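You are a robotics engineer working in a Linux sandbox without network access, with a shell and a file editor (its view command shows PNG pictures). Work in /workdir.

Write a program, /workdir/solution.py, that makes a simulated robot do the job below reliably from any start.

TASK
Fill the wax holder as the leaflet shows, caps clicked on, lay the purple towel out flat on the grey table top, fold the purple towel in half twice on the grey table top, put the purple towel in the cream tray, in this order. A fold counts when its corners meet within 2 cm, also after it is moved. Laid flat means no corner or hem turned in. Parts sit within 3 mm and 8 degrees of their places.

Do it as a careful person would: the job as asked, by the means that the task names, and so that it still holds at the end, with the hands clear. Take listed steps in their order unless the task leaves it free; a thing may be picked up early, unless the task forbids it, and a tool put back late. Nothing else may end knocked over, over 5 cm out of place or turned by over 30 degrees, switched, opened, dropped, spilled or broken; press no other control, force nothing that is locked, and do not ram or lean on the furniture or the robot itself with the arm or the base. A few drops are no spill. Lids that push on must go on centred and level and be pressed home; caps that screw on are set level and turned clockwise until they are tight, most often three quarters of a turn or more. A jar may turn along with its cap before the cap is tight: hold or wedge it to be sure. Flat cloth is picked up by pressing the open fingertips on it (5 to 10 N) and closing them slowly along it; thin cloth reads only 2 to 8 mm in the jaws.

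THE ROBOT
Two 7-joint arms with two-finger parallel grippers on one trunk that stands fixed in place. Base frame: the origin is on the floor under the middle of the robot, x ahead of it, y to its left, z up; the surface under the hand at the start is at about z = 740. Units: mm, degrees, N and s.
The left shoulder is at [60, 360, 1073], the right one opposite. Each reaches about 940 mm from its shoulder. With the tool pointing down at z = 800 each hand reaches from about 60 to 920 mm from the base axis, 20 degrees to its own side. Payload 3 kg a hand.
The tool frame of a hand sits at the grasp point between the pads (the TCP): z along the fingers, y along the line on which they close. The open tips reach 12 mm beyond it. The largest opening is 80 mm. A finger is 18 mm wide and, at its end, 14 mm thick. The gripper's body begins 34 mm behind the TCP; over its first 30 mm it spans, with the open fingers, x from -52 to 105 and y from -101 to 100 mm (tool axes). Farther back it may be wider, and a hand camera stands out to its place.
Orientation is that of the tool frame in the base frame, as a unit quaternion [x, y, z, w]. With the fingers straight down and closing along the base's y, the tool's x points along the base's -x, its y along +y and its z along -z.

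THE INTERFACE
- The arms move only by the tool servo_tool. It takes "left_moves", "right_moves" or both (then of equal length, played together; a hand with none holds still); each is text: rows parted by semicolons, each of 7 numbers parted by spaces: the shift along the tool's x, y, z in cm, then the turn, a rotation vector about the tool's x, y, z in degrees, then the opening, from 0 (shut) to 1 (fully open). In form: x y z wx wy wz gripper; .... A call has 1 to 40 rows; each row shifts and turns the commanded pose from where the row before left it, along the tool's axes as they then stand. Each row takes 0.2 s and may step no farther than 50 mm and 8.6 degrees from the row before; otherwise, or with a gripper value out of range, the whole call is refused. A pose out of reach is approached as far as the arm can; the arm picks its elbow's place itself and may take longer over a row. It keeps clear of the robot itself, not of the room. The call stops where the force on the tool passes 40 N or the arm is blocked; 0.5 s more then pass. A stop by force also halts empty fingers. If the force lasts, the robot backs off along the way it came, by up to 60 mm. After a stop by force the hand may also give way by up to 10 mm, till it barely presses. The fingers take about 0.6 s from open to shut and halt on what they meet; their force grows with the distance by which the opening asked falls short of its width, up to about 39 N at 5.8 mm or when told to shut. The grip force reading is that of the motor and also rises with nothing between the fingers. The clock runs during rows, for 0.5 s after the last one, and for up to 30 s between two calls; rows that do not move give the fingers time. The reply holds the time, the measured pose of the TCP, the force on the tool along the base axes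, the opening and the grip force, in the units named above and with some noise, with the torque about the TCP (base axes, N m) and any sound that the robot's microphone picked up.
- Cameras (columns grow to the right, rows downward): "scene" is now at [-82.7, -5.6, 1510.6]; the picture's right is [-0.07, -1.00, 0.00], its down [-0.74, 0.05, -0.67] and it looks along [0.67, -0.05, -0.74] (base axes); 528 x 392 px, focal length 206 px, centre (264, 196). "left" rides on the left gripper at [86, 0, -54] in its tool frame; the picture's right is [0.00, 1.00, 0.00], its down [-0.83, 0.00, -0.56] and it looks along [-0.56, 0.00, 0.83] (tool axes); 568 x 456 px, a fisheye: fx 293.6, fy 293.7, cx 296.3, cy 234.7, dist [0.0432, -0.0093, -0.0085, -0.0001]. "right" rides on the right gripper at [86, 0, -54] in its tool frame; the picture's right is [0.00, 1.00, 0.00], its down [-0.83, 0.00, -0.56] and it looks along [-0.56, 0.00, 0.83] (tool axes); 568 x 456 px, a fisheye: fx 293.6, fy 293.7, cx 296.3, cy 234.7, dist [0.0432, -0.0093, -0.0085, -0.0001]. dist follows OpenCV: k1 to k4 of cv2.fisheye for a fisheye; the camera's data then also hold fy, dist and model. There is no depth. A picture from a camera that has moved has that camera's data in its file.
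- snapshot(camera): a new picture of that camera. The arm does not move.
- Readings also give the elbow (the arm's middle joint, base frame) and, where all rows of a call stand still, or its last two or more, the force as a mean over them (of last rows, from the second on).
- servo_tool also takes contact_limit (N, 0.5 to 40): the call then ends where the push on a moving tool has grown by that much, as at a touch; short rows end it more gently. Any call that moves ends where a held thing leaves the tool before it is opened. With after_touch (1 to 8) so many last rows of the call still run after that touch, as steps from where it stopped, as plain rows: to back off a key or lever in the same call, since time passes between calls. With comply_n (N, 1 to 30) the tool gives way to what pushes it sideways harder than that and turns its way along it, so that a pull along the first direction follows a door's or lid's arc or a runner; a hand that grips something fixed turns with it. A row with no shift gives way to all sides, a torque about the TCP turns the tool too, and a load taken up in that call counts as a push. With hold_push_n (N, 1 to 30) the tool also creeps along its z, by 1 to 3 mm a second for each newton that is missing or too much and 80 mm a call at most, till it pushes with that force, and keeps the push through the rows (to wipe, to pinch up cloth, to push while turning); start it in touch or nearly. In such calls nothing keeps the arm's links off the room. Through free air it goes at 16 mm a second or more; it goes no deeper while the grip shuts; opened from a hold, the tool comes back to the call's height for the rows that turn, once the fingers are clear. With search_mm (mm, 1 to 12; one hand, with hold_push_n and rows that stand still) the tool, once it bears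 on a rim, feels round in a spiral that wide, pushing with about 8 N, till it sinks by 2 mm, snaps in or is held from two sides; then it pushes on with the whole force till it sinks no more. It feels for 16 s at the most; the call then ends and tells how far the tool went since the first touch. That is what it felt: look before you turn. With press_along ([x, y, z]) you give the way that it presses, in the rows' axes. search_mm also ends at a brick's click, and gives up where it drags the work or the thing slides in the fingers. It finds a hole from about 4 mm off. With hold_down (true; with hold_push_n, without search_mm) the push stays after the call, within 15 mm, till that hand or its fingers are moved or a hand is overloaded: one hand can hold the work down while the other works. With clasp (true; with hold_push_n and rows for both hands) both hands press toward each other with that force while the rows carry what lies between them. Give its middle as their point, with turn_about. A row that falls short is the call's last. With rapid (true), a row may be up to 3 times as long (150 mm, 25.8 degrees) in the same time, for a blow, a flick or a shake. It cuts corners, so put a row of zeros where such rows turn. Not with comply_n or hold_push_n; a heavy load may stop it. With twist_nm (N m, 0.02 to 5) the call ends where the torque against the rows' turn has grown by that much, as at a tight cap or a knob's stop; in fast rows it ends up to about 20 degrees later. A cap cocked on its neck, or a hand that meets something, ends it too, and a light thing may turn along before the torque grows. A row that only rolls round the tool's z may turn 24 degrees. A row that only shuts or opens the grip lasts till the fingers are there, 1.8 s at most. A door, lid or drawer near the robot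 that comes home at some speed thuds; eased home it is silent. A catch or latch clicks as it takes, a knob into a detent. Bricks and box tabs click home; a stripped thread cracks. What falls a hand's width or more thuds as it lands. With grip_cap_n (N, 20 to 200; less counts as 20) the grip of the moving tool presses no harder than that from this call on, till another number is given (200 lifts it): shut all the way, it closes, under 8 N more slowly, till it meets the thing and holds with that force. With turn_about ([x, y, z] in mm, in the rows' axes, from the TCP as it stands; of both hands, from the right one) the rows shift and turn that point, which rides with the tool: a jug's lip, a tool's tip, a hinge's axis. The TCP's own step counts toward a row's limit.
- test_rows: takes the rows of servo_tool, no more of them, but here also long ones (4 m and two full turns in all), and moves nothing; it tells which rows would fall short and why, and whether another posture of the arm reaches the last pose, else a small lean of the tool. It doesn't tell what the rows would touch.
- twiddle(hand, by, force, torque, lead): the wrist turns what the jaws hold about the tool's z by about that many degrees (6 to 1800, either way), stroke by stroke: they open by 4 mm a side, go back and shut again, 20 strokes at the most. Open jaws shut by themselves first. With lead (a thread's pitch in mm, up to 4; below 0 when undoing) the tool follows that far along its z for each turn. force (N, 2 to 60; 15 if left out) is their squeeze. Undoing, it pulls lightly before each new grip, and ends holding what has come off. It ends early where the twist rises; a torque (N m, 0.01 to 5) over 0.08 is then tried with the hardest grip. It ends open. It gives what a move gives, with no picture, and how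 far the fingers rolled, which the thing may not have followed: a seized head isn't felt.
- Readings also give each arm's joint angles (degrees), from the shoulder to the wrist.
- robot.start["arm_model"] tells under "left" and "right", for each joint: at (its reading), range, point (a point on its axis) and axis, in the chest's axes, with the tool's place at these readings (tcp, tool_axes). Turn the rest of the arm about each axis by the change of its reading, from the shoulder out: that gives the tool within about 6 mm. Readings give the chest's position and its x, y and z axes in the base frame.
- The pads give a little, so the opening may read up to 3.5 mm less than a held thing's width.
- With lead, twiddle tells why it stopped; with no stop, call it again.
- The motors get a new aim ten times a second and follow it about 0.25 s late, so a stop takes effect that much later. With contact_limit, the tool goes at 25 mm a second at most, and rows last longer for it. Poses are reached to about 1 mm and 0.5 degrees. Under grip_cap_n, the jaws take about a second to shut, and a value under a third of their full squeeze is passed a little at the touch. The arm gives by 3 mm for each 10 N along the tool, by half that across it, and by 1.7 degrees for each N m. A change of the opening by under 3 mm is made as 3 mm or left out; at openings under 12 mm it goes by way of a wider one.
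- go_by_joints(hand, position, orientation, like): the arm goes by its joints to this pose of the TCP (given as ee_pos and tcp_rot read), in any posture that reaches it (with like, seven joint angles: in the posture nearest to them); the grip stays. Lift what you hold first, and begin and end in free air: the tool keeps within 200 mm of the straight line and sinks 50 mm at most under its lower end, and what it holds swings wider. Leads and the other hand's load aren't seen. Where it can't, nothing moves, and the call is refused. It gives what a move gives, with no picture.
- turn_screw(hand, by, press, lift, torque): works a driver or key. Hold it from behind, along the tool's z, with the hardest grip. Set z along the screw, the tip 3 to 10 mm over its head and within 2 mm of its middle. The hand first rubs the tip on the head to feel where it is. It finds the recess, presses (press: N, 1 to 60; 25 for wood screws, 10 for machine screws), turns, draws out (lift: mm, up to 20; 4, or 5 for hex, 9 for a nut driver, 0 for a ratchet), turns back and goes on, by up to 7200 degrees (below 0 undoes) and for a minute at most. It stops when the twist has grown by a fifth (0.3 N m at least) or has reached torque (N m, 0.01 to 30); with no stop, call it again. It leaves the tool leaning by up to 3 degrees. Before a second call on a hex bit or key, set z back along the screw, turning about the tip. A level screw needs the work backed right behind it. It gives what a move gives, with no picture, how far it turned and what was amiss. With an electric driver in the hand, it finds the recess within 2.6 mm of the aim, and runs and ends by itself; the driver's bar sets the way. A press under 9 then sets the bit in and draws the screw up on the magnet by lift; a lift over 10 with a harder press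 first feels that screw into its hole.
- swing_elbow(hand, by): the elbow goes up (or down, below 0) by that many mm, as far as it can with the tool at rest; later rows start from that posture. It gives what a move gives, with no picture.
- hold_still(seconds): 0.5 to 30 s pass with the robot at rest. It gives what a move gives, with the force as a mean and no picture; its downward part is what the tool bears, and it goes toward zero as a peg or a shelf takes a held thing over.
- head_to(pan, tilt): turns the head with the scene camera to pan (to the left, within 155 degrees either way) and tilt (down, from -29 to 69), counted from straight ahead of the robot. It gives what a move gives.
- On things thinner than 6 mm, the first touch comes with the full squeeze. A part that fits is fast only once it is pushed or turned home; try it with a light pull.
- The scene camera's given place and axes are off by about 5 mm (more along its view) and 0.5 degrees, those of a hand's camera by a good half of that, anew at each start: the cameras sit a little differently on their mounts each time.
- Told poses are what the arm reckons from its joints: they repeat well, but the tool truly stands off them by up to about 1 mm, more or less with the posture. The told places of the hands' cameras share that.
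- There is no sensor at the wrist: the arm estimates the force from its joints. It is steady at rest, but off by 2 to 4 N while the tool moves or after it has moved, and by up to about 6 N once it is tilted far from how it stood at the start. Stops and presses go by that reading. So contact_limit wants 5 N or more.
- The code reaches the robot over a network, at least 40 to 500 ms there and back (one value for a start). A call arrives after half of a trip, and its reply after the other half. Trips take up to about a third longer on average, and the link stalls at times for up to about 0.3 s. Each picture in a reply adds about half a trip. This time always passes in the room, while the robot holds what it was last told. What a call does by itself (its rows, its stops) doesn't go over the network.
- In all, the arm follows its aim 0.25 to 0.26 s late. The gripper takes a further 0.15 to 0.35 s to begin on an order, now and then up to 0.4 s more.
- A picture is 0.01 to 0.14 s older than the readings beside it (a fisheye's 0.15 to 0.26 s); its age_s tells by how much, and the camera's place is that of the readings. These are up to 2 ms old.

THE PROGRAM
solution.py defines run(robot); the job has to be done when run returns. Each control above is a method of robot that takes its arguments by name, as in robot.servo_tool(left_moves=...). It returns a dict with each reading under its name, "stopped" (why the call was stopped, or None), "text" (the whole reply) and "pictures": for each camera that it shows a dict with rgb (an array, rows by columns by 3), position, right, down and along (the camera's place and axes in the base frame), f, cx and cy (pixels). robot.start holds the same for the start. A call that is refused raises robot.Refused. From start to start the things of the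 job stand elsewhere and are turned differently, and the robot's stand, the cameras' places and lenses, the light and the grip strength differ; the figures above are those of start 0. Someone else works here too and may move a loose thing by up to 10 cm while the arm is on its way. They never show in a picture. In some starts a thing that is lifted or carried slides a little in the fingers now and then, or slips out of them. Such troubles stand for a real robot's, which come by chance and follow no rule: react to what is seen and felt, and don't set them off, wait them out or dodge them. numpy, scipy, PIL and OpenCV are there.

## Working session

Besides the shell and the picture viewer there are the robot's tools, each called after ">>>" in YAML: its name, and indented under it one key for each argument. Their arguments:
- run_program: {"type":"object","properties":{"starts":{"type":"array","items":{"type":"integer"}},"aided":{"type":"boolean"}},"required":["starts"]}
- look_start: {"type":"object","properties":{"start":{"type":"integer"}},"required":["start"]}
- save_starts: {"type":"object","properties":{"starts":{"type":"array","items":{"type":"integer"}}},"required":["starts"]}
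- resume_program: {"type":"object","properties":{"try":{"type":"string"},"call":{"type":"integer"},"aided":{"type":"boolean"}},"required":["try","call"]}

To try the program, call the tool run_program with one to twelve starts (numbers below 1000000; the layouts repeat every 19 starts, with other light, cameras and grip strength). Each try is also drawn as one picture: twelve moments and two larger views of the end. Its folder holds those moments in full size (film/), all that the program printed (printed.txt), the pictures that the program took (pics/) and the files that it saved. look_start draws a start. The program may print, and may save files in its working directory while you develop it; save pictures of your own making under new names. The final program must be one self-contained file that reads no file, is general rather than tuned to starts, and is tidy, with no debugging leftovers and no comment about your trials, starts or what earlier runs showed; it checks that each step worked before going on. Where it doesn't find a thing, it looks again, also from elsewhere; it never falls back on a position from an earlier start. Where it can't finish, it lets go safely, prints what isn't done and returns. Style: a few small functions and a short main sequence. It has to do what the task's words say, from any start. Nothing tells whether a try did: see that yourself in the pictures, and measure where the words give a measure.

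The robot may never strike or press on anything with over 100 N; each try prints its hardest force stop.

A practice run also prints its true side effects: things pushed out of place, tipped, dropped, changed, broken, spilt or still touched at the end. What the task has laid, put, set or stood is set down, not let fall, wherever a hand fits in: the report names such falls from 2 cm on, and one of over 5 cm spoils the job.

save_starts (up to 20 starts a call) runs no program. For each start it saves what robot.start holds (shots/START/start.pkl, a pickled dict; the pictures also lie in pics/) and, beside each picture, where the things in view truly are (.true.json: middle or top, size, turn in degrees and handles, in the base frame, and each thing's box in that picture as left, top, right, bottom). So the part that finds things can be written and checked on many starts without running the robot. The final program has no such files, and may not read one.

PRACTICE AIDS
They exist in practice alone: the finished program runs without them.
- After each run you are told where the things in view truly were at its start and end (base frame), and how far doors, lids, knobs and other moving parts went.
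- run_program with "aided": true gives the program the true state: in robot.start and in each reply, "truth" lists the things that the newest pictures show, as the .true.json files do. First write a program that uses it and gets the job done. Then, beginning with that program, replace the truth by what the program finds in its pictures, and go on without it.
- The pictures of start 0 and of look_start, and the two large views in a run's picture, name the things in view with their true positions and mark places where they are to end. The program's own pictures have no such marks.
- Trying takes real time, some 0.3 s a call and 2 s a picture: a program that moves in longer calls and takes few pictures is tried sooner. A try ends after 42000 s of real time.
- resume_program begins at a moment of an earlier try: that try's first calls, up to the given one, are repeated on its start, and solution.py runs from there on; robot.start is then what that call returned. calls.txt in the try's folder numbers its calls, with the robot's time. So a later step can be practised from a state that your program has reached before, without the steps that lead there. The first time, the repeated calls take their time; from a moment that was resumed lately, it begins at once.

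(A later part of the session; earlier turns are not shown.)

```bash
cd /workdir && cat src/a_core.py src/b_things.py src/c_vision.py
```

```text
"""Fill the wax holder, then lay the towel flat, fold it twice and put it in the tray.

Lengths are in mm and angles in degrees, in the robot's base frame.
"""
from collections import namedtuple
from contextlib import contextmanager
from functools import lru_cache
from itertools import product

import cv2
import numpy as np
from scipy import ndimage
from scipy.spatial import cKDTree
from scipy.spatial.transform import Rotation

TABLE = 740.0
TABLE_SIZE = np.array([730.0, 1380.0])
ABOVE_PARTS = 884.0
HIGH = 1060.0  # the fingers clear all that stands on the table
UP = np.array([0.0, 0.0, 1.0])
DOWN = Rotation.from_quat([0, 1, 0, 0])
SIDE = {"left": 1, "right": -1}
OTHER = {"left": "right", "right": "left"}
SHOULDER = {hand: np.array([60.0, 360.0 * side, 1073.0]) for hand, side in SIDE.items()}
PLAIN_POSTURE = [0, 0, 0, 130, 0, 55, 0]
WRIST_RADIUS = 78.0
LEAST_REACH = 222.0  # from the shoulder to the wrist, with the elbow all but fully bent


class Failed(Exception):
    """A step that could not be done."""


class Surprise(Exception):
    """Something is not as it was last seen; a fresh look may put it right."""


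@contextmanager
def looking_again():
    """Give up the steps in hand at a surprise, and say why."""
    try:
        yield
    except Surprise as surprise:
        print("looking again:", surprise)


# ---------------------------------------------------------------- geometry

def about(axis, angle):
    return Rotation.from_euler(axis, angle, degrees=True)


def facing(yaw=0.0, tilt=0.0, roll=0.0):
    """Fingers down and turned by yaw; tilt swings them away from the camera, roll to the tool's y."""
    return about("z", yaw) * DOWN * about("y", -tilt) * about("x", -roll)


def unit(v):
    return np.asarray(v, float) / (np.linalg.norm(v) + 1e-12)


def at(xy, z):
    return np.array([xy[0], xy[1], z], float)


def heading(v):
    return np.degrees(np.arctan2(v[1], v[0]))


def wrap(angle, period=360.0):
    return (angle + period / 2) % period - period / 2


class Pose(namedtuple("Pose", "pos rot")):
    """A frame: where its origin is and how it is turned."""

    def __mul__(self, other):
        return Pose(self.apply(other.pos), self.rot * other.rot)

    def apply(self, points):
        return self.pos + np.asarray(points, float) @ self.rot.as_matrix().T

    def inv(self):
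        return Pose(-self.rot.inv().apply(self.pos), self.rot.inv())

    def raised(self, by):
        return Pose(self.pos + by * UP, self.rot)

    def near(self, other, distance, angle):
        return (np.linalg.norm(self.pos - other.pos) < distance
                and np.degrees((self.rot.inv() * other.rot).magnitude()) < angle)

    def tilt(self):
        return np.degrees(np.arccos(np.clip(self.rot.apply(UP)[2], -1, 1)))


def standing(x, y, yaw=0.0, z=TABLE):
    return Pose(np.array([x, y, z], float), about("z", yaw))


def lying(pose):
    return bool(45 < pose.tilt() < 135)


def nudge(change):
    """The frame for a shift in mm and a turn in degrees."""
    return Pose(np.array(change[:3], float), Rotation.from_rotvec(change[3:], degrees=True))


def lean_and_yaw(hand, pos, rot):
    """Split an orientation into a lean and the yaw that lies within the wrist's range."""
    axis = rot.apply(UP)
    lean = np.cross(-UP, axis)
    lean *= np.arctan2(np.linalg.norm(lean), -axis[2]) / (np.linalg.norm(lean) + 1e-12)
    yaw = heading((Rotation.from_rotvec(-lean) * rot).apply([-1, 0, 0]))
    middle = heading(pos - SHOULDER[hand]) - 45 * SIDE[hand]
    return lean, middle + wrap(yaw - middle)


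# ---------------------------------------------------------------- arms

Way = namedtuple("Way", "pos rot opening", defaults=(None, None, None))


def wrist_of(hand, tool):
    """Where the wrist is for a pose of the tool, counted from the shoulder."""
    axis, offset = tool.rot.apply(UP), tool.pos - SHOULDER[hand]
    return offset - 207 * axis - 88 * unit(np.cross(axis, np.cross(UP, offset)))


def uncramped(hand, way):
    """A way, shifted away from the shoulder if the elbow can't bend enough for it."""
    wrist = wrist_of(hand, way)
    short = np.sqrt(max(0, LEAST_REACH ** 2 - wrist[2] ** 2)) - np.linalg.norm(wrist[:2])
    return way._replace(pos=way.pos + max(0, short) * unit(at(wrist, 0)))


def path(hand, start, ways, step, turn, least_rows=1):
    """Poses, one for each row, that lead from the start through the ways."""
    poses = [start]
    for way in ways:
        last = poses[-1]
        way = Way(*(old if new is None else new for old, new in zip(last, way)))
        lean, yaw = lean_and_yaw(hand, last.pos, last.rot)
        to_lean, to_yaw = lean_and_yaw(hand, way.pos, way.rot)
        angle = abs(to_yaw - yaw) + np.degrees(np.linalg.norm(to_lean - lean))
        rows = int(np.ceil(max(np.linalg.norm(way.pos - last.pos) / step, angle / turn, least_rows)))
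        for s in np.arange(1, rows + 1) / rows:
            rot = Rotation.from_rotvec(lean + s * (to_lean - lean)) * facing(yaw + s * (to_yaw - yaw))
            poses.append(Way(last.pos + s * (way.pos - last.pos), rot, way.opening))
    return poses[1:]


class Rig:
    """The robot, with its latest readings and the corrections for its hand cameras."""

    def __init__(self, robot):
        self.robot = robot
        self.now = robot.start
        self.opening = {hand: self.width(hand) for hand in SIDE}
        self.mount = {hand: np.zeros(6) for hand in SIDE}

    def pos(self, hand):
        return np.array(self.now[hand + "_ee_pos"], float)

    def rot(self, hand):
        return Rotation.from_quat(self.now[hand + "_tcp_rot"])

    def width(self, hand):
        return self.now[hand + "_grip_width"]

    def holds(self, hand):
        """Whether the jaws were told to shut and have something between them."""
        return self.opening[hand] == 0 and 0.8 < self.width(hand) < 50

    def tool(self, hand):
        return Pose(self.pos(hand), self.rot(hand))

    def heard(self, sound):
        return any(line.startswith("heard") and sound in line for line in self.now["text"].splitlines())

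    def wait(self, seconds):
        self.now = self.robot.hold_still(seconds=seconds)

    def look(self, hand):
        self.wait(0.5)
        picture = self.robot.snapshot(camera=hand)["pictures"][hand]
        return View(picture, self.tool(hand), self.width(hand), self.mount[hand])

    def paths(self, ways, step, turn):
        """For each hand the poses that lead through its ways; the hands arrive at each way together."""
        poses = {hand: [Way(*self.tool(hand), self.opening[hand])] for hand in ways}
        for stops in zip(*ways.values()):
            rows = max(len(path(hand, poses[hand][-1], [stop], step, turn)) for hand, stop in zip(ways, stops))
            for hand, stop in zip(ways, stops):
                poses[hand] += path(hand, poses[hand][-1], [stop], step, turn, rows)
        return {hand: [uncramped(hand, pose) for pose in poses[hand][1:]] for hand in ways}

    def rows(self, hand, poses):
        pos, rot, rows = self.pos(hand), self.rot(hand), []
        for pose in poses:
            shift = rot.inv().apply(pose.pos - pos) / 10
            turn = (rot.inv() * pose.rot).as_rotvec(degrees=True)
            rows.append(" ".join("%.4f" % v for v in (*shift, *turn, np.clip(pose.opening / 80, 0, 1))))
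            pos, rot = pose.pos, pose.rot
        return "; ".join(rows)

    def move(self, ways, step=34, turn=8, **limits):
        """Play the ways of one or both hands; tell whether all of them were reached."""
        goals = self.paths(ways, step, turn)
        for first in range(0, max(map(len, goals.values())), 39):
            part = {hand: poses[max(0, first - 1):first + 39] for hand, poses in goals.items()}
            self.now = self.robot.servo_tool(
                **{hand + "_moves": self.rows(hand, part[hand]) for hand in part}, **limits)
            self.opening.update({hand: part[hand][-1].opening for hand in part})
            if self.now["stopped"] or not all(self.tool(hand).near(part[hand][-1], 20, 8) for hand in part):
                return False
        return all(self.tool(hand).near(goals[hand][-1], 8, 4) for hand in goals)

    def stay(self, hands, opening=None, rows=1, **limits):
        """Rows that stand still, to work the jaws or to press."""
        for hand in hands:
            self.opening[hand] = self.opening[hand] if opening is None else opening
        self.now = self.robot.servo_tool(**{
            hand + "_moves": "; ".join(["0 0 0 0 0 0 %.4f" % min(self.opening[hand] / 80, 1)] * rows)
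            for hand in hands}, **limits)
        return not self.now["stopped"]

    def push_for(self, hands, newtons):
        """The force to ask for a downward push, given what the hands read while they are still in the air."""
        idle = np.mean([self.now[hand + "_contact_force"][2] for hand in hands])
        return float(max(1, newtons + np.clip(idle, -2, 5)))

    def touch_down(self, ways, newtons):
        """Lower the hands along their ways and press with a force; return what to ask for to keep it up."""
        push = self.push_for(ways, newtons)
        self.move(ways, step=5, contact_limit=min(10, newtons + 3))
        self.stay(ways, rows=4, hold_push_n=push)
        return push

    def can(self, hand, ways):
        """Whether the arm could follow the ways from its present posture."""
        rows = self.rows(hand, self.paths({hand: ways}, 400, 90)[hand])
        try:
            return "fall short" not in self.robot.test_rows(**{hand + "_moves": rows})["text"]
        except self.robot.Refused:
            return False

    def wound(self, hand, allowed=30):
        """Whether the elbow has wandered far from its plain posture, or the wrist has turned over."""
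        joints = self.now[hand + "_joint angles"]
        return abs(joints[2]) > allowed or abs(joints[4]) > 100

    def unwind(self, hand):
        try:
            self.now = self.robot.go_by_joints(hand=hand, position=self.pos(hand).tolist(), like=PLAIN_POSTURE,
                                               orientation=self.rot(hand).as_quat().tolist())
        except self.robot.Refused:
            pass


# ---------------------------------------------------------------- things

def box(length, width, x=0.0, y=0.0):
    return np.array([[1, 1], [-1, 1], [-1, -1], [1, -1]]) * [length / 2, width / 2] + [x, y]


def disc(diameter, x=0.0, y=0.0):
    angles = np.radians(np.arange(0, 360, 11.25))
    return np.c_[np.cos(angles), np.sin(angles)] * diameter / 2 + [x, y]


def between(start, end, spacing):
    count = int(np.ceil(np.linalg.norm(end - start) / spacing))
    return start + (np.arange(count)[:, None] + 0.5) / count * (end - start)


class Solid:
    """A convex body of one colour, drawn between an outline at its foot and one at its top."""

    def __init__(self, colour, outline, foot, top, taper=(1, 1), lean=0):
        self.colour, self.outline, self.foot, self.top, self.taper = colour, outline, foot, top, taper
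        count, middle = len(outline), outline.mean(0)
        low = np.c_[outline, [foot] * count]
        high = np.c_[middle + (outline - middle) * taper + [lean, 0], [top] * count]
        walls = np.cross(np.roll(low, -1, 0) - low, high - low)
        self.normals = np.r_[walls / np.linalg.norm(walls, axis=1)[:, None], [-UP, UP]]
        self.offsets = (self.normals * np.r_[low, low[:1], high[:1]]).sum(1)
        self.corners = np.r_[low, high]
        edges = [edge for i in range(count) for edge in (
            (low[i - 1], low[i], (i - 1) % count, count), (high[i - 1], high[i], (i - 1) % count, count + 1),
            (low[i], high[i], (i - 1) % count, i))]
        spacing = max(4, np.ptp(outline) / 50)
        marks = [(point, a, b) for start, end, a, b in edges for point in between(start, end, spacing)]
        self.marks = np.array([mark[0] for mark in marks])
        self.faces = np.array([mark[1:] for mark in marks])

    def shifted(self, by):
        return Solid(self.colour, self.outline + by[:2], self.foot + by[2], self.top + by[2], self.taper)

    def depth(self, points):
        """How far the points lie inside."""
        return (self.offsets - points @ self.normals.T).min(-1)

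    def blocks(self, eye, points):
        """Whether the body stands between the eye and each point."""
        rate = (points - eye) @ self.normals.T
        share = (self.offsets - 0.3 - self.normals @ eye) / np.where(abs(rate) < 1e-9, 1e-9, rate)
        return np.where(rate < 0, share, 0).max(1) < np.where(rate > 0, share, 1).min(1).clip(max=1)


class Kind:
    """A sort of thing: its solids, the heights to grip it at and the other ways it may lie."""

    def __init__(self, name, solids, grips=(), falls=()):
        self.name, self.solids, self.grips = name, solids, grips
        self.hollow, self.in_shade = name.endswith("cap"), self
        self.height = max(solid.top for solid in solids)
        self.round = len(solids[0].outline) > 4
        self.spins = range(0, 360, 15 if self.round else 180)
        self.skin = thinned(np.concatenate([np.r_[s.corners, s.marks, faces_of(s)] for s in solids]))
        self.middle = self.height / 2 * UP
        self.rests = [standing(0, 0)] + [self.resting(rot) for rot in falls]

    def resting(self, rot):
        return Pose(at(-rot.apply(self.solids[0].corners.mean(0)), TABLE - rot.apply(self.skin)[:, 2].min()), rot)


def faces_of(solid):
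    """Points spread over the walls of a solid."""
    low, high = np.split(solid.corners, 2)
    rings = [low + s * (high - low) for s in np.linspace(0, 1, int((solid.top - solid.foot) / 14) + 2)]
    return np.concatenate([between(ring[i - 1], ring[i], 14) for ring in rings for i in range(len(ring))])


def thinned(points):
    return points[np.sort(np.unique(np.round(points / 7), axis=0, return_index=True)[1])]


def cartridge(colour):
    solids = [Solid(colour, box(43.4, 22.6), 0.3, 100), Solid("white", box(39.5, 18), 100, 114),
              Solid(colour, box(34, 11), 114, 120, (1, 0.6))]
    return Kind(colour + " cartridge", solids, (93, 99), (ON_FACE, ON_SIDE))


ON_FACE, ON_SIDE, UPSIDE_DOWN = about("x", 90), about("y", 90), about("x", 180)
HOLES = [box(46.4, 25.4, -36, 32), box(46.4, 25.4, 36, 32), disc(36.4, -36, -26), disc(46.4, 36, -26)]
HOLDER = Kind("holder", [Solid("wood", box(148, 124), 0, 34)] + [Solid("dark", hole, 33, 34) for hole in HOLES])
YELLOW, PINK = cartridge("yellow"), cartridge("pink")
TALC = Kind("talc shaker", [Solid("blue", disc(44), 1.5, 70), Solid("white", disc(37.5), 70, 81)], (60, 66, 83), (ON_FACE,))
OIL = Kind("oil bottle", [Solid("green", disc(33.5), 1.5, 64), Solid(None, disc(33.5), 64, 80, (0.5, 0.5)),
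                          Solid("green", disc(20), 80, 96)], (92,), (ON_FACE,))
TALC_CAP = Kind("talc cap", [Solid("blue", disc(44), 0, 16.5)], (14,), (ON_FACE,))
CAP = Kind("cartridge cap", [Solid("white", box(44, 23), 0, 26)], (16, 19), (ON_FACE, ON_SIDE))
CAP.in_shade = Kind("cartridge cap", [Solid("shaded", box(44, 23), 0, 26)])
< truncated lines 356-375 >


def block(low, high):
    return Solid(None, box(*(high - low)[:2], *(high + low)[:2] / 2), low[2], high[2])


HAND = Kind("hand", [block(low - 8, high + 8) for low, high in BODY])


# ---------------------------------------------------------------- seeing

# Middle of the hue, its tolerance and the least saturation.
HUES = {"yellow": (42, 11, 0.45), "wood": (30, 14, 0.33), "pink": (344, 20, 0.25),
        "green": (132, 35, 0.25), "blue": (210, 20, 0.25), "purple": (268, 26, 0.18)}
LIT_FROM_ABOVE = ("white", "dark")
CELL = 4.0
GRID = np.stack(np.meshgrid(np.arange(140, 1200, CELL), np.arange(-700, 800, CELL), indexing="ij"), -1)
LEVELS = (8, 22, 40, 62, 88)
ON_TABLE = np.array([30, 30, 0, 0, 0, 30])
MOUNT_SLACK = np.array([3, 3, 6, 0.3, 0.3, 0.3])


def sample(image, pixels):
    flat = pixels.reshape(-1, pixels.shape[-2], 2).astype(np.float32)
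    values = cv2.remap(image, flat, None, cv2.INTER_LINEAR, borderMode=cv2.BORDER_REPLICATE)
    return values.reshape(pixels.shape[:-1] + image.shape[2:])


def light_of(rgb):
    """The colour cast of a picture and the brightness of what is grey in it."""
    pixels, cast = rgb[::3, ::3][rgb[::3, ::3].max(2) > 45], 1
    hues = pixels / pixels.mean(1, keepdims=True)
    for tolerance in (0.24, 0.18, 0.14):
        spread = np.ptp(hues / cast, axis=1)
        grey = spread < max(tolerance, np.percentile(spread, 20))
        cast = np.median(hues[grey], axis=0)
    return cast, np.median(pixels[grey])


class View:
    """A picture from a hand's camera; mount is the correction of the camera's told place."""

    def __init__(self, picture, tool, opening, mount):
        self.lens, self.tool, self.mount, self.maps = picture, tool, mount, {}
        axes = np.array([picture["right"], picture["down"], picture["along"]], float)
        self.told = Pose(np.array(picture["position"], float), Rotation.from_matrix(axes.T))
        self.hand = [block(low - [1, 1, 0], high + 1) for low, high in [BODY[0], *fingers(opening + 2)]]
        rgb = picture["rgb"].astype(np.float32)
        soft = cv2.GaussianBlur(rgb, (0, 0), 0.9)
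        cast, self.level = light_of(soft)
        self.rgb, self.soft = rgb / cast, soft / cast

    def camera(self, change=np.zeros(6)):
        return self.told * nudge(self.mount + change)

    def project(self, points, change=np.zeros(6)):
        local = self.camera(change).inv().apply(points)
        radius = np.hypot(local[..., 0], local[..., 1]) + 1e-9
        angle = np.arctan2(radius, local[..., 2]).clip(max=1.3)
        scale = angle * np.polyval([*self.lens["dist"][::-1], 1], angle ** 2) / radius
        focal, centre = [self.lens["f"], self.lens["fy"]], [self.lens["cx"], self.lens["cy"]]
        return local[..., :2] * scale[..., None] * focal + centre

    def sees(self, points, things=()):
        """Whether each point is in the picture and hidden neither by the hand nor by the things."""
        pixels, eye = self.project(points), self.camera().pos
        seen = ((pixels > 5) & (pixels < np.array(self.rgb.shape[1::-1]) - 6)).all(1)
        seen &= np.linalg.norm(pixels - [self.lens["cx"], self.lens["cy"]], axis=1) < 1.03 * self.lens["f"]
        for solids, pose in [(self.hand, self.tool)] + [(kind.solids, pose) for kind, pose in things]:
            into = pose.inv()
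            for solid in solids:
                seen[seen] = ~solid.blocks(into.apply(eye), into.apply(points[seen]))
        return seen

    def likeness(self, colour):
        """How much each pixel has of a colour: about 0 on the table and 1 on a thing of that colour."""
        if colour not in self.maps:
            low, high = self.soft.min(2), self.soft.max(2)
            if colour in ("dark", "shaded"):
                value = -np.log(high + 8) / 0.45
            elif colour == "rim":
                value = cv2.morphologyEx(np.log(high + 8), cv2.MORPH_TOPHAT, np.ones((7, 7))) / 0.2 - 0.2
            elif colour == "grey":
                value = (high - low < 0.1 * high + 2) & (abs(np.log((high + 1) / self.level)) < 0.6)
            elif colour == "cream":
                value = np.log((self.soft[..., 0] + 8) / (self.soft[..., 2] + 8)) / 0.12
            elif colour == "white":
                around = cv2.medianBlur(high.clip(0, 255).astype(np.uint8), 131)
                value = (np.log((low + 8) / (np.minimum(around, self.level) + 8)) / 0.45).clip(0)
            else:
                middle, tolerance, least = HUES[colour]
                hue = cv2.cvtColor(self.soft, cv2.COLOR_RGB2HSV)[..., 0]
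                value = (2.5 * (1 - abs(wrap(hue - middle)) / tolerance)).clip(0, 1)
                value *= (((high - low) / (high + 4) - least) / 0.2 + 0.5).clip(0, 1)
            self.maps[colour] = value.astype(np.float32)
        return self.maps[colour]

    def level_plane(self, grid, height):
        """Where a grid's points at a height above the table are in the picture, and which are seen."""
        key = (*grid[0, 0], height)
        if key not in self.maps:
            points = np.dstack([grid, np.full(grid.shape[:2], TABLE + height)])
            seen = self.sees(points[1::3, 1::3].reshape(-1, 3)).reshape(points[1::3, 1::3].shape[:2])
            seen = cv2.resize(seen.astype(np.uint8), grid.shape[1::-1], interpolation=cv2.INTER_NEAREST)
            self.maps[key] = self.project(points), seen
        return self.maps[key]


def evidence(views, colour, height):
    """The mean likeness that the views give to the grid's points at a height."""
    total, count = 0, 0
    for view in views:
        pixels, seen = view.level_plane(GRID, height)
        total, count = total + seen * sample(view.likeness(colour), pixels).clip(max=1.4), count + seen
    return (total / np.maximum(count, 1.5)).astype(np.float32)


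def outline_in(view, solid, pose, things):
    """The marks on a solid's outline that a view shows, and the outward direction at each in the picture."""
    eye = pose.inv().apply(view.camera().pos)
    shown = solid.normals @ eye > solid.offsets
    if solid.colour in LIT_FROM_ABOVE:
        shown &= pose.rot.apply(solid.normals)[:, 2] > 0.3
    if solid.colour == "rim":
        shown &= solid.normals[:, 2] < -0.9
    first, second = shown[solid.faces].T
    chosen = np.flatnonzero(first != second)
    chosen = chosen[view.sees(pose.apply(solid.marks[chosen]), things)]
    marks, faces = solid.marks[chosen], solid.faces[chosen]
    one, other = solid.normals[faces[:, 0]], solid.normals[faces[:, 1]]
    run = np.cross(one, other) * np.where(first[chosen], 1, -1)[:, None]
    along = view.project(pose.apply(marks + run)) - view.project(pose.apply(marks))
    return marks, along[:, ::-1] * [-1, 1] / np.linalg.norm(along, axis=1)[:, None]


def find_edges(view, colour, pixels, outward, reach):
    """Look along the outward directions for where a colour ends: how far off, and how plainly."""
    steps = np.arange(-reach - 2.5, reach + 2.6, 0.5)
    line = pixels[:, None] + steps[:, None] * outward[:, None]
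    likeness = sample(view.likeness(colour), line)
    drop = (likeness[:, 1:-9] - likeness[:, 9:-1] + likeness[:, 3:-7] - likeness[:, 7:-3]) / 1.7
    drop = abs(drop) if colour == "shaded" else likeness[:, 5:-5] / 2 if colour == "rim" else drop
    best = (drop * (1 - 0.4 * (steps[5:-5] / reach) ** 2)).argmax(1)
    index = np.arange(len(best))
    window = sample(view.rgb, line)[index[:, None], best[:, None] + np.arange(11)]
    inside, outside = window[:, :2].mean(1, keepdims=True), window[:, -2:].mean(1, keepdims=True)
    share = ((window - outside) * (inside - outside)).sum(2) / (((inside - outside) ** 2).sum(2) + 1e-6)
    off = steps[best + 5] + (share.sum(1) / 2 - 2.75).clip(-2, 2) * (colour != "rim")
    return off, (drop[index, best] / 0.4 - 0.25).clip(0, 1)


def matches(views, kind, pose, things, reach):
    """For each view and solid: its marks, their outward directions, the edges found and their weights."""
    found = []
    for view, solid in product(views, [solid for solid in kind.solids if solid.colour]):
        marks, outward = outline_in(view, solid, pose, [(kind, pose), *things])
        if len(marks):
            pixels = view.project(pose.apply(marks))
            off, weight = find_edges(view, solid.colour, pixels, outward, reach)
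            found.append((view, marks, outward, pixels + off[:, None] * outward, weight))
    return found


def misses(found, pose, change=np.zeros(6)):
    return np.concatenate([((view.project(pose.apply(marks), change) - edges) * outward).sum(1)
                           for view, marks, outward, edges, _ in found])


class Fit(namedtuple("Fit", "pose score seen")):
    """The score is the share of a thing's visible outline that meets an edge; seen counts the marks on that outline."""

    def weight(self):
        return self.score * self.seen ** 0.4


def fit(views, kind, pose, things=(), slack=ON_TABLE, frame=None, reaches=(12, 8, 4, 2), calibrate=False):
    """Draw a thing's pose to the edges in the views, within the slack along and about a frame's axes."""
    frame = frame or Pose(pose.apply(kind.middle), about("z", 0))
    slack = np.r_[slack, MOUNT_SLACK * calibrate]
    free, state, local = np.flatnonzero(slack), np.zeros(12), frame.inv() * pose

    def moved(by):
        return frame * nudge(by[:6]) * local

    for reach in reaches:
        found = matches(views, kind, moved(state), things, reach)
        if not found:
            return Fit(pose, 0.0, 0)
        plain = np.concatenate([match[-1] for match in found])
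        miss = misses(found, moved(state), state[6:])
        slopes = np.array([misses(found, moved(state + step), (state + step)[6:]) - miss
                           for step in 0.1 * np.eye(12)[free]]).T / 0.1
        step, firmness = np.zeros(len(free)), 1 / slack[free] ** 2
        for spread in reach * np.array([1, 0.5, 0.25, 0.25]):
            weight = plain / (1 + ((miss + slopes @ step) / spread) ** 2) / max(spread, 1.5) ** 2
            step = -np.linalg.solve(slopes.T * weight @ slopes + np.diag(firmness),
                                    slopes.T * weight @ miss + firmness * state[free])
        state[free] += step
    if calibrate:
        views[0].mount += state[6:]
    return Fit(moved(state), np.mean(plain * np.exp(-((miss + slopes @ step) / 1.6) ** 2)), len(plain))


def largest_patch(mask, grid):
    """The outline of the largest patch in a mask, as points of the mask's grid."""
    opened = cv2.morphologyEx(mask.astype(np.uint8), cv2.MORPH_OPEN, np.ones((3, 3)))
    outlines = cv2.findContours(opened, cv2.RETR_EXTERNAL, cv2.CHAIN_APPROX_NONE)[0]
    cells = max(outlines, key=cv2.contourArea, default=np.zeros((1, 1, 2), int))[:, 0]
    return grid[cells[:, 1], cells[:, 0]]


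def table_corner(views):
    """The x of the table's near edge and the y of its left edge."""
    def first_step(grey):
        steps = [grey[i:i + 20].mean() / 2 + grey[i:i + 4].mean() - grey[i - 4:i].mean() for i in range(4, 130)]
        return 4 + int(np.argmax(steps))

    grey = evidence(views, "grey", 0)
    row = first_step(np.percentile(grey[:, abs(GRID[0, :, 1] - 230) < 300], 65, axis=1))
    return GRID[row, -1 - first_step(grey[row + 10:row + 80, ::-1].mean(0))] + [-CELL / 2, CELL / 2]


def guesses(views, kind, rest, room, count):
    """The likeliest poses of a thing that rests in a given way, where there is room for it."""
    body = kind.solids[0]
    foot, top = np.percentile(rest.apply(body.corners)[:, 2] - TABLE, [0, 100])
    heights = [h for h in LEVELS if foot < h < top]
    if body.colour in ("white", "rim"):
        heights = heights[-1:] if top - foot < 50 else heights[:1]
    half = int(np.linalg.norm(rest.apply(kind.skin)[:, :2], axis=1).max() / CELL) + 4
    patch = np.stack(np.mgrid[-half:half + 1, -half:half + 1], -1) * CELL
    layers, upright = [evidence(views, body.colour, h) for h in heights], rest.tilt() < 1
    labelled = not (upright or kind.hollow)  # its label may lie on top and blur where it ends
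    if labelled:
        layers = [np.maximum(layer, 2 * evidence(views, "white", h).clip(max=1) - 1) for layer, h in zip(layers, heights)]
    yaws = np.arange(-90, 90, 4 if half > 25 else 15)
    if kind is LEAFLET or kind.round and upright:
        yaws = np.arange(-20, 21, 2) if kind is LEAFLET else [0]
    scores = np.zeros((len(yaws), *GRID.shape[:2]), np.float32)
    for (i, yaw), (height, layer) in product(enumerate(yaws), zip(heights, layers)):
        points = np.dstack([patch, np.full(patch.shape[:2], TABLE + height)])
        shape = (body.depth((standing(0, 0, yaw, 0) * rest).inv().apply(points)) > 0).astype(np.uint8)
        inner, outer = shape - cv2.erode(shape, np.ones((7, 7))), cv2.dilate(shape, np.ones((7, 7))) - shape
        if kind is LEAFLET:
            inner[half:], outer[half:] = 0, 0
        if body.colour == "rim":
            inner = cv2.morphologyEx(shape, cv2.MORPH_GRADIENT, np.ones((3, 3)))
            outer += shape - inner
        scores[i] += cv2.filter2D(layer, -1, inner / inner.sum() - outer / outer.sum()) / len(heights)
    best = scores.max(0) * (room > 0.45 * np.ptp(rest.apply(body.corners)[:, :2], axis=0).min())
    peaks = np.argwhere((best == ndimage.maximum_filter(best, 9)) & (best > max(0.08, best.max() / 3)))
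    turns = (0, 180) if body.colour == "wood" or not upright else (0,) if len(yaws) != 12 else (0, 30, -30, 90)
    peaks = sorted(peaks, key=lambda peak: -best[tuple(peak)])[:count]
    for (i, j), turn, along in product(peaks, turns, (-18, 0, 18) if labelled else (0,)):
        yield standing(*GRID[i, j], yaws[scores[:, i, j].argmax()] + turn, 0) * rest * standing(0, 0, 0, along)


def room_on_table(corner, things):
    """For each cell of the grid, how far it is from the table's edges and from the things."""
    area = (abs(GRID - corner - TABLE_SIZE * [0.5, -0.5]) < TABLE_SIZE / 2 + 10).all(2).astype(np.uint8)
    for kind, pose in things:
        cells = (pose.apply(kind.skin)[:, 1::-1] - GRID[0, 0, ::-1]) / CELL
        cv2.fillConvexPoly(area, cv2.convexHull(np.round(cells).astype(np.int32)), 0)
    return ndimage.distance_transform_edt(area).astype(np.float32) * CELL


def room_at(room, points):
    return sample(room, (points[..., 1::-1] - GRID[0, 0, ::-1]) / CELL)


def search(views, kind, room, things=(), level=0, count=3, last_seen=None):
    """The best fit of a thing that rests at a level above the table, anywhere that there is room for it."""
    poses = [pose for rest in kind.rests for pose in guesses(views, kind, rest.raised(level), room, count)]
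    poses += [last_seen] * bool(last_seen)
    fits = [fit(views, kind, pose, things, reaches=(12, 8, 4)) for pose in poses]
    fits = [found for found in fits if found.seen >= 20 and room_at(room, found.pose.apply([kind.middle])) > 5]
    fits = [fit(views, kind, found.pose, things, reaches=(6, 3, 2)) for found in sorted(fits, key=Fit.weight)[-4:]]
    return max(fits, key=Fit.weight, default=Fit(None, 0.0, 0))
```

```bash
cd /workdir && cat src/d_plan.py; sed -n 1,260p src/e_holder.py
```

```text
# ---------------------------------------------------------------- planning

# An unfit grip serves only to bring a part to a better place on the table.
Grip = namedtuple("Grip", "cost tool width unfit")


def corners_of(boxes):
    return np.array([corner for low, high in boxes for corner in product(*zip(low, high))])


def gap(boxes, points):
    """The least distance from the boxes to the points."""
    points = points[(points ** 2).sum(1) < 260 ** 2]
    outside = np.maximum(boxes[:, None, 0] - points, points - boxes[:, None, 1]).clip(0)
    return np.sqrt((outside ** 2).sum(-1).min(initial=1e4))


def ranked(options):
    return sorted((option for option in options if np.isfinite(option[0])), key=lambda option: option[0])


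def strain(hand, tool):
    """How awkward a pose of the tool is for the arm; infinite where it is out of reach."""
    wrist, out = wrist_of(hand, tool), unit(at(tool.pos - SHOULDER[hand], 0))
    roll = lean_and_yaw(hand, tool.pos, tool.rot)[1] - heading(out) + 45 * SIDE[hand]
    cramped = max(0, 255 - np.linalg.norm(wrist[:2]))
    if wrist @ out < 170 or not LEAST_REACH < np.linalg.norm(wrist) < 716 or abs(roll) > 158:
        return np.inf
    stretched = max(0, np.linalg.norm(wrist) - 680)
    return stretched + cramped ** 2 / 40 + max(0, abs(roll) + cramped - 120) / 2 + abs(roll) / 50


@lru_cache
def ways_to_hold(kind):
    """Grips in a part's own frame: from its top and, for one that has fallen, from its other end too."""
    found = []
    for side, height, tilt in product((0,) if kind.round else (0, 90), kind.grips, range(-180, 180, 5)):
        cost = abs(wrap(tilt, 180)) + 1.5 * (height - kind.grips[0])
        if abs(tilt) > 65:
            if abs(tilt) < (120 if kind.hollow else 95) or not kind.hollow and height > kind.grips[0]:
                continue
            height = kind.height - height if kind.hollow else 0.45 * kind.height
        outline = [solid for solid in kind.solids if solid.foot < max(height - 8, 2)][-1].outline
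        width, tool = np.ptp(outline[:, int(side == 0)]), Pose(height * UP, facing(side, tilt))
        skin = tool.inv().apply(kind.skin)
        if gap(BODY, skin) > 2.5 and gap(fingers(width + 2), skin) > 0.3:
            found.append(Grip(cost, tool, width, side > 0))
    return found


class Space:
    """The room that a hand has among obstacles, which are given as points."""

    def __init__(self, hand, obstacles):
        self.hand, self.obstacles, self.nearest = hand, obstacles, cKDTree(obstacles)

    def cost(self, tool, opening):
        """The cost of a pose of the hand; infinite where it can't be there."""
        cost = strain(self.hand, tool)
        if np.isinf(cost) or tool.apply(corners_of(fingers(opening)))[:, 2].min() < TABLE + 1:
            return np.inf
        room = min(tool.apply(corners_of(BODY))[:, 2].min() - TABLE,
                   gap(np.concatenate([BODY, fingers(opening)]), tool.inv().apply(self.obstacles)),
                   self.nearest.query(SHOULDER[self.hand] + wrist_of(self.hand, tool))[0] - WRIST_RADIUS)
        return np.inf if room < 3 else cost + 60 * np.exp(-room / 8)

    def grips(self, kind, pose):
        """For each way to hold a part, the easiest pose of the tool that takes it where it is."""
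        turned = [pose * standing(0, 0, spin, 0) for spin in kind.spins]
        if kind.round and lying(pose):
            turned = [one for one in turned if abs(one.rot.apply([0, 1, 0])[2]) < 0.05]
        floor = pose.apply(kind.skin)[:, 2].min()
        floor = TABLE if floor < TABLE + 10 else floor + 1
        for grip in ways_to_hold(kind):
            options = []
            for tool in (one * grip.tool for one in turned):
                if tool.tilt() < 119 or abs(tool.rot.apply([0, 1, 0])[2]) > 0.05:
                    continue
                lift = max(0, floor + 2.5 - tool.apply(corners_of(fingers(grip.width)))[:, 2].min(),
                           TABLE + 5 - tool.apply(corners_of(BODY))[:, 2].min())
                if lift < (5 if pose.tilt() < 45 else 9):
                    cost = grip.cost + self.cost(tool.raised(lift), grip.width + 14) + 2 * lift
                    options.append(grip._replace(cost=cost, tool=tool.raised(lift)))
            yield from ranked(options)[:1]

    def seatings(self, kind, held, width, seat):
        """Poses of the tool that put a held part on its seat, the easiest first."""
        tools = [seat * standing(0, 0, spin, 0) * held.inv() for spin in kind.spins]
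        return ranked((self.cost(tool, width + 8), tool) for tool in tools if tool.tilt() > 110)

    def set_downs(self, kind, held, width, spots):
        """Poses of the tool that stand a held part on the table, or lay it down if it is held upside down."""
        turns = [(rank, rest.rot * about("z", spin) * held.rot.inv()) for rank, rest in enumerate(kind.rests)
                 for spin in kind.spins if (rank > 0) == (held.tilt() < 90)]
        rank, level = min(turns, key=lambda turn: 3 * abs(turn[1].apply([0, 1, 0])[2]) + turn[1].apply(UP)[2])
        if abs(level.apply([0, 1, 0])[2]) > 0.15:
            return []
        tilt = np.degrees(np.arctan2(-level.apply([1, 0, 0])[2], -level.apply(UP)[2]))
        depth, _, height = np.ptp((facing(0, tilt) * held.rot).apply(kind.skin), axis=0)
        settles = 0.6 * heading([height, depth]) * (height < 30)  # from this lean a low cap settles level by itself
        options, reliefs = [], {(0, 0), (settles / 2, 0), (settles, 0), (0, 14 * kind.hollow)}
        for spot, yaw, (lean, lift) in product(spots, range(0, 360, 45), reliefs):
            tool = Pose(0 * UP, facing(yaw, tilt - lean * np.sign(tilt)))
            points = (tool * held).apply(kind.skin)
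            tool = Pose(at(spot - points.mean(0)[:2], TABLE + lift - points[:, 2].min()), tool.rot)
            top = (tool * held).apply(kind.height * UP)
            from_top = Pose(at(top, TABLE + 20), facing(heading(top[:2] - spot), -35))
            regrip = 150 * rank + min(200, self.cost(from_top, width + 20)) if rank else 0
            options.append((self.cost(tool, width + 20) + lean + 3 * lift + abs(tilt) / 2 + regrip, tool))
        return ranked(options)

    def eased(self, tool):
        """The pose shifted toward or away from the shoulder, to where the arm turns the hand freely."""
        out = (tool.pos - SHOULDER[self.hand]) * [1, 1, 0]
        reach = np.linalg.norm(out)
        return Pose(tool.pos + out * (np.clip(reach, 400, 620) / reach - 1), tool.rot)

    def route(self, start, end, load=None):
        """Ways from one pose to another: up, across above all parts and clear of the obstacles, and down.

        The load is given as points in the tool frame; it is allowed to hang lower than it was gripped.
        """
        boxes = np.array([*BODY, *fingers(80)] + ([] if load is None else [[load.min(0), load.max(0)]]))
        stops = [start, self.eased(start), self.eased(end), end]
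        poses = path(self.hand, Way(*start), [Way(*stop) for stop in stops], 25, 12)
        hang = min(pose.rot.apply(corners_of(boxes))[:, 2].min() for pose in poses) - 25 * (load is not None)
        lowest = max(ABOVE_PARTS - hang, start.pos[2], end.pos[2])
        for height in np.arange(lowest, max(lowest + 1, 1250), 15):
            frames = (Pose(at(pose.pos, height), pose.rot) for pose in poses)
            if all(gap(boxes, frame.inv().apply(self.obstacles)) > 10 for frame in frames):
                break
        return [Way(at(stop.pos, height), stop.rot) for stop in stops] + [Way(*end)]


# ---------------------------------------------------------------- the table

# Where the hands look over the table from: x, y, yaw and tilt.
STATIONS = [(540, 330, 0, -15), (720, 380, 0, -10), (680, 200, -90, -15), (700, 300, -170, -20),
            (560, 520, -90, -15), (500, 120, -30, -15), (640, -20, -30, -10), (800, 150, -20, 0)]
PARKED = {hand: np.array([480, 520 * side, HIGH]) for hand, side in SIDE.items()}
Hold = namedtuple("Hold", "hand part pose width unfit first_seen")


class Part:
    def __init__(self, kind, seat):
        self.kind, self.seat = kind, standing(seat[0], seat[1], 0, seat[2])
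        self.pose, self.placed, self.snapped, self.tried = None, False, not kind.hollow, []


class Bench:
    """What is known of the things on the table, and the one hand that works among them at a time."""

    def __init__(self, rig):
        self.rig, self.hand = rig, "right"
        self.parts = [Part(*step) for step in STEPS]
        self.corner = self.holder = self.leaflet = self.tray = self.hold = self.towel = self.place = None
        self.cloth, self.views = np.zeros((0, 3)), []

    def tool(self):
        return self.rig.tool(self.hand)

    def load(self):
        """The kind and the pose in the tool frame of what the working hand holds, as a list."""
        return [(self.hold.part.kind, self.hold.pose)] if self.hold and self.hold.hand == self.hand else []

    def things(self, without=()):
        found = [(HOLDER, self.holder), (LEAFLET, self.leaflet), (TRAY, self.tray)]
        for part in self.parts:
            pose = self.holder * part.seat if part.placed else part.pose
            found.append((part.kind, None if part in without else pose))
        return [(kind, pose) for kind, pose in found if pose is not None and kind not in without]

    def in_view(self, without=()):
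        """The things that may hide something in a picture, the held part too."""
        return self.things(without) + [(kind, self.tool() * pose) for kind, pose in self.load()]

    def space(self, without=(), hand=None):
        points = [pose.apply(kind.skin) for kind, pose in self.things(without)]
        return Space(hand or self.hand, np.concatenate([self.cloth, *points]))

    def filled_holder(self):
        return Kind("holder", HOLDER.solids + [solid.shifted(part.seat.pos) for part in self.parts if part.placed
                                               for solid in part.kind.solids])

    def base_of(self, part):
        """The part that a cap goes on."""
        return next((other for other in self.parts[:self.parts.index(part)]
                     if np.allclose(other.seat.pos[:2], part.seat.pos[:2])), None)

    def route_to(self, end, opening=None):
        ways = self.space().route(self.tool(), end, *[pose.apply(kind.skin) for kind, pose in self.load()])
        return [ways[0], ways[1]._replace(opening=opening), *ways[2:]]

    def move(self, ways, **limits):
        arrived = self.rig.move({self.hand: ways}, **limits)
        if self.load() and self.rig.width(self.hand) < self.hold.width - 10:
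            self.hold = None
            self.rig.wait(3)
            raise Surprise("the part slipped out")
        return arrived

    def follow(self, ways, **limits):
        if not self.move(ways, **limits):
            raise Surprise("the hand did not arrive")

    def rise(self):
        self.move([Way(self.tool().pos + 30 * UP)], step=8)
        self.move([Way(at(self.tool().pos, max(self.tool().pos[2], ABOVE_PARTS + 25)))])

    def draw_back(self):
        """Draw the hand out a little from under or over the other arm."""
        (pos, rot), space, shoulder = self.tool(), self.space(), SHOULDER[self.hand]
        shifts = product((-60, 0, 60), np.array([0, 40, 90]) * SIDE[self.hand], (-30, 10, 120))
        poses = [Pose(pos + shift, rot) for shift in shifts]
        for _, pose in ranked((space.cost(pose, 80) + np.linalg.norm(pose.pos - shoulder), pose) for pose in poses):
            if self.rig.can(self.hand, [Way(*pose)]):
                return self.move([Way(*pose)])

    def park(self, hand):
        """Take a hand to its side, keeping low on the way so as to pass under the other arm."""
        self.hand = hand
        for _ in range(4):
            ways = self.route_to(Pose(at(PARKED[hand], ABOVE_PARTS + 25), facing()))
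            if self.move([*ways[:-1], Way(PARKED[hand])]) or "other arm" not in self.rig.now["text"]:
                break
            self.draw_back()
        self.rig.unwind(hand)

    def use(self, hand):
        """Give the table to one hand; the other waits at its side."""
        if np.linalg.norm(self.rig.pos(OTHER[hand]) - PARKED[OTHER[hand]]) > 30:
            self.park(OTHER[hand])
        self.hand = hand
        if self.rig.wound(hand) and not self.load():
            self.park(hand)

    def look_from(self, tool):
        """A picture from a pose, or from above it where there is no room."""
        self.move(self.route_to(tool, None if self.load() else 80)[:None if self.space().cost(tool, 80) < 25 else -1])
        return self.rig.look(self.hand)

    def views_from(self, stations, height=HIGH):
        return [self.look_from(Pose(at(place, height), facing(yaw, tilt))) for *place, yaw, tilt in stations]


def calibrated(views, holder, things=(), slack=ON_TABLE):
    """Learn how a camera sits on its hand from its views of the holder; return the holder's pose."""
    for _ in range(3):
        holder, score, _ = fit(views, HOLDER, holder, things, slack, calibrate=True)
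    if score > 0.5:
        return holder
    views[0].mount[:] = 0


def calibrate_right(bench):
    for height in (950, 1000, HIGH):
        bench.use("right")
        out = (bench.holder.pos - SHOULDER["right"]) * [1, 1, 0]
        short = max(150, np.linalg.norm(out) - 700)
        x, y, _ = bench.holder.pos - short * unit(out)
        tilt = heading([height - 720, short + 86]) - 48
        views = bench.views_from([(x, y, heading(out) + turn, tilt) for turn in (-55, 0, 55)], height)
        if calibrated(views, bench.holder, bench.things([HOLDER]), np.zeros(6)):
            return
        survey(bench)
    raise Failed("the right hand's camera does not show the holder")


def find_tray(bench):
    """Find the tray by its tint and its light rim."""
    bench.use("right")
    x, views = max(bench.corner[0] + 230, 440), []
    for y in (-380, -260, -500):
        views += bench.views_from([(x, y, 0, -25), (x - 40, y + 50, 90, -25)])
        cream = evidence(views, "cream", 4) * (room_on_table(bench.corner, bench.things([TRAY])) > 24)
        outline = largest_patch((cream > 0.5) & (GRID[..., 0] < x + 300), GRID)
        middle, sides, yaw = cv2.minAreaRect(outline.astype(np.float32))
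        found = fit(views, TRAY, standing(*middle, wrap(yaw + 90 * (sides[0] < sides[1]), 180)))
        if np.allclose(sorted(sides), [245, 285], atol=40) and found.score > 0.2:
            bench.tray = found.pose
            return
    raise Failed("the tray can't be found")


def holder_views(bench, height):
    x, y = max(bench.holder.pos[0], 420), bench.holder.pos[1]
    bench.use("left")
    return bench.views_from([(x, y, -120, -10), (x, y, -10, -10)], height)


def survey(bench, thorough=False, calibrate=False):
    """Find the holder and all things round it afresh, from more places if one of them is missing."""
    bench.use("left")
    for stations in (STATIONS[:4], STATIONS, STATIONS[3:])[thorough:]:
        views = bench.views_from(stations) + (holder_views(bench, 980) if thorough else [])
        missing = find_fixtures(bench, views)
        if calibrate and not missing:
            bench.holder = calibrated(views + holder_views(bench, ABOVE_PARTS + 15), bench.holder)
        missing = missing or ("holder" if bench.holder is None else find_parts(bench, views))
        if not missing:
            return
    raise Failed("the %s can't be found" % missing)


def find_fixtures(bench, views):
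    """Find the table's edge, the towel, the leaflet and the holder; name what is missing."""
    if bench.corner is None:
        bench.corner = table_corner(views)
    bench.cloth = np.concatenate([
        np.insert(GRID[::3, ::3][evidence(views, "purple", height)[::3, ::3] > 0.6], 2, TABLE + height, axis=1)
        for height in LEVELS[:4]])
    room = room_on_table(bench.corner, [])
    leaflet = search(views, LEAFLET, room, count=5)
    holder = search(views, bench.filled_holder(), room, last_seen=bench.holder)
    if leaflet.score > 0.25:
        bench.leaflet = leaflet.pose
    if holder.score > 0.28:
        bench.holder = holder.pose
    return "holder" if holder.score <= 0.28 else "leaflet" if bench.leaflet is None else None


def find_part(bench, views, part, room, level=0):
    for kind, least in [(part.kind, 0.55 if part.kind.hollow else 0.44)] + [(CAP.rim, 0.62)] * (part.kind is CAP):
        found = search(views, kind, room, bench.things(), level)
        if found.score > least:
            return found.pose


def find_parts(bench, views):
    """Find the loose parts, the tall ones first; name one that is missing. The next one may have fallen on the holder."""
    loose = [part for part in bench.parts if not part.placed and not (bench.hold and bench.hold.part is part)]
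    for part in loose:
        part.pose = None
    for part in sorted(loose[::-1], key=lambda part: -part.kind.height):
        part.pose = find_part(bench, views, part, room_on_table(bench.corner, bench.things()))
    if loose and loose[0].pose is None and not bench.hold:
        loose[0].placed = on_its_seat(bench, loose[0], views)
        if not loose[0].placed:
            on_holder = room_on_table(bench.corner, [(HOLDER, bench.holder)]) == 0
            room = on_holder * room_on_table(bench.corner, bench.things([HOLDER]))
            loose[0].pose = find_part(bench, views, loose[0], room, HOLDER.height)
    return next((part.kind.name for part in loose if part.pose is None and not part.placed), None)


def on_its_seat(bench, part, views):
    """Whether the views show the part where it belongs."""
    seat, kind = bench.holder * part.seat, part.kind.in_shade
    found = fit(views, kind, seat, bench.things([part]), slack=[1, 1, 2, 1, 1, 1])
    off = (seat.inv() * found.pose).apply(kind.middle) - kind.middle
    return found.score > 0.3 and np.linalg.norm(off) < 4


# ---------------------------------------------------------------- the holder

def free_spots(bench, part, hand):
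    """A few roomy places on the table within easy reach of the left hand and of the given one."""
    room = room_on_table(bench.corner, bench.things([part]))
    room = np.minimum(room, cKDTree(np.r_[bench.cloth[:, :2], [[0, 0]]]).query(GRID)[0])
    awkward = sum(abs(np.linalg.norm(GRID - SHOULDER[one][:2], axis=2) - 560).clip(130) for one in ("left", hand))
    worth = room.clip(max=120) + room / 100 - awkward / 3
    peaks = np.argwhere((worth == ndimage.maximum_filter(worth, 15)) & (room > 45))
    return [GRID[tuple(peak)] for peak in sorted(peaks, key=lambda peak: -worth[tuple(peak)])[:3]]


def best_hand(bench, part):
    """The hand that reaches a part's seat most easily, and at what cost."""
    options = []
    for hand, extra in (("left", 0), ("right", 45)):
        space, seat = bench.space([part, bench.base_of(part)], hand), bench.holder * part.seat
        for grip in ways_to_hold(part.kind):
            if not grip.unfit and grip.cost + extra < min(options, default=[150])[0]:
                seatings = space.seatings(part.kind, grip.tool.inv(), grip.width, seat)
                options += [(grip.cost + cost + extra, hand) for cost, _ in seatings[:1]]
    return min(options, default=(np.inf, "left"))


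def placings(bench, part, held, width, unfit, spots, detour, count=2):
    """Where the tool can leave a held part: on its seat or, dearer, on the table for a better grip."""
    seats = [] if unfit else bench.space([part, bench.base_of(part)]).seatings(
        part.kind, held, width, bench.holder * part.seat)
    tables = bench.space([part]).set_downs(part.kind, held, width, spots)
    return [(cost, tool, True) for cost, tool in seats[:3]] + [(cost + detour, tool, False) for cost, tool in tables[:count]]


def choose_grip(bench, part):
    """The easiest grip with which an arm can also go on to put the part down; one that was tried counts for less."""
    least, seater = best_hand(bench, part)
    if np.isinf(least):
        raise Failed("the place of the %s can't be reached" % part.kind.name)
    spots = free_spots(bench, part, seater)[:1 if part.pose.tilt() < 45 else 3]
    for hand in sorted(SIDE, key=lambda hand: hand != seater):
        grips, plans = ranked(bench.space([part], hand).grips(part.kind, part.pose)), []
```

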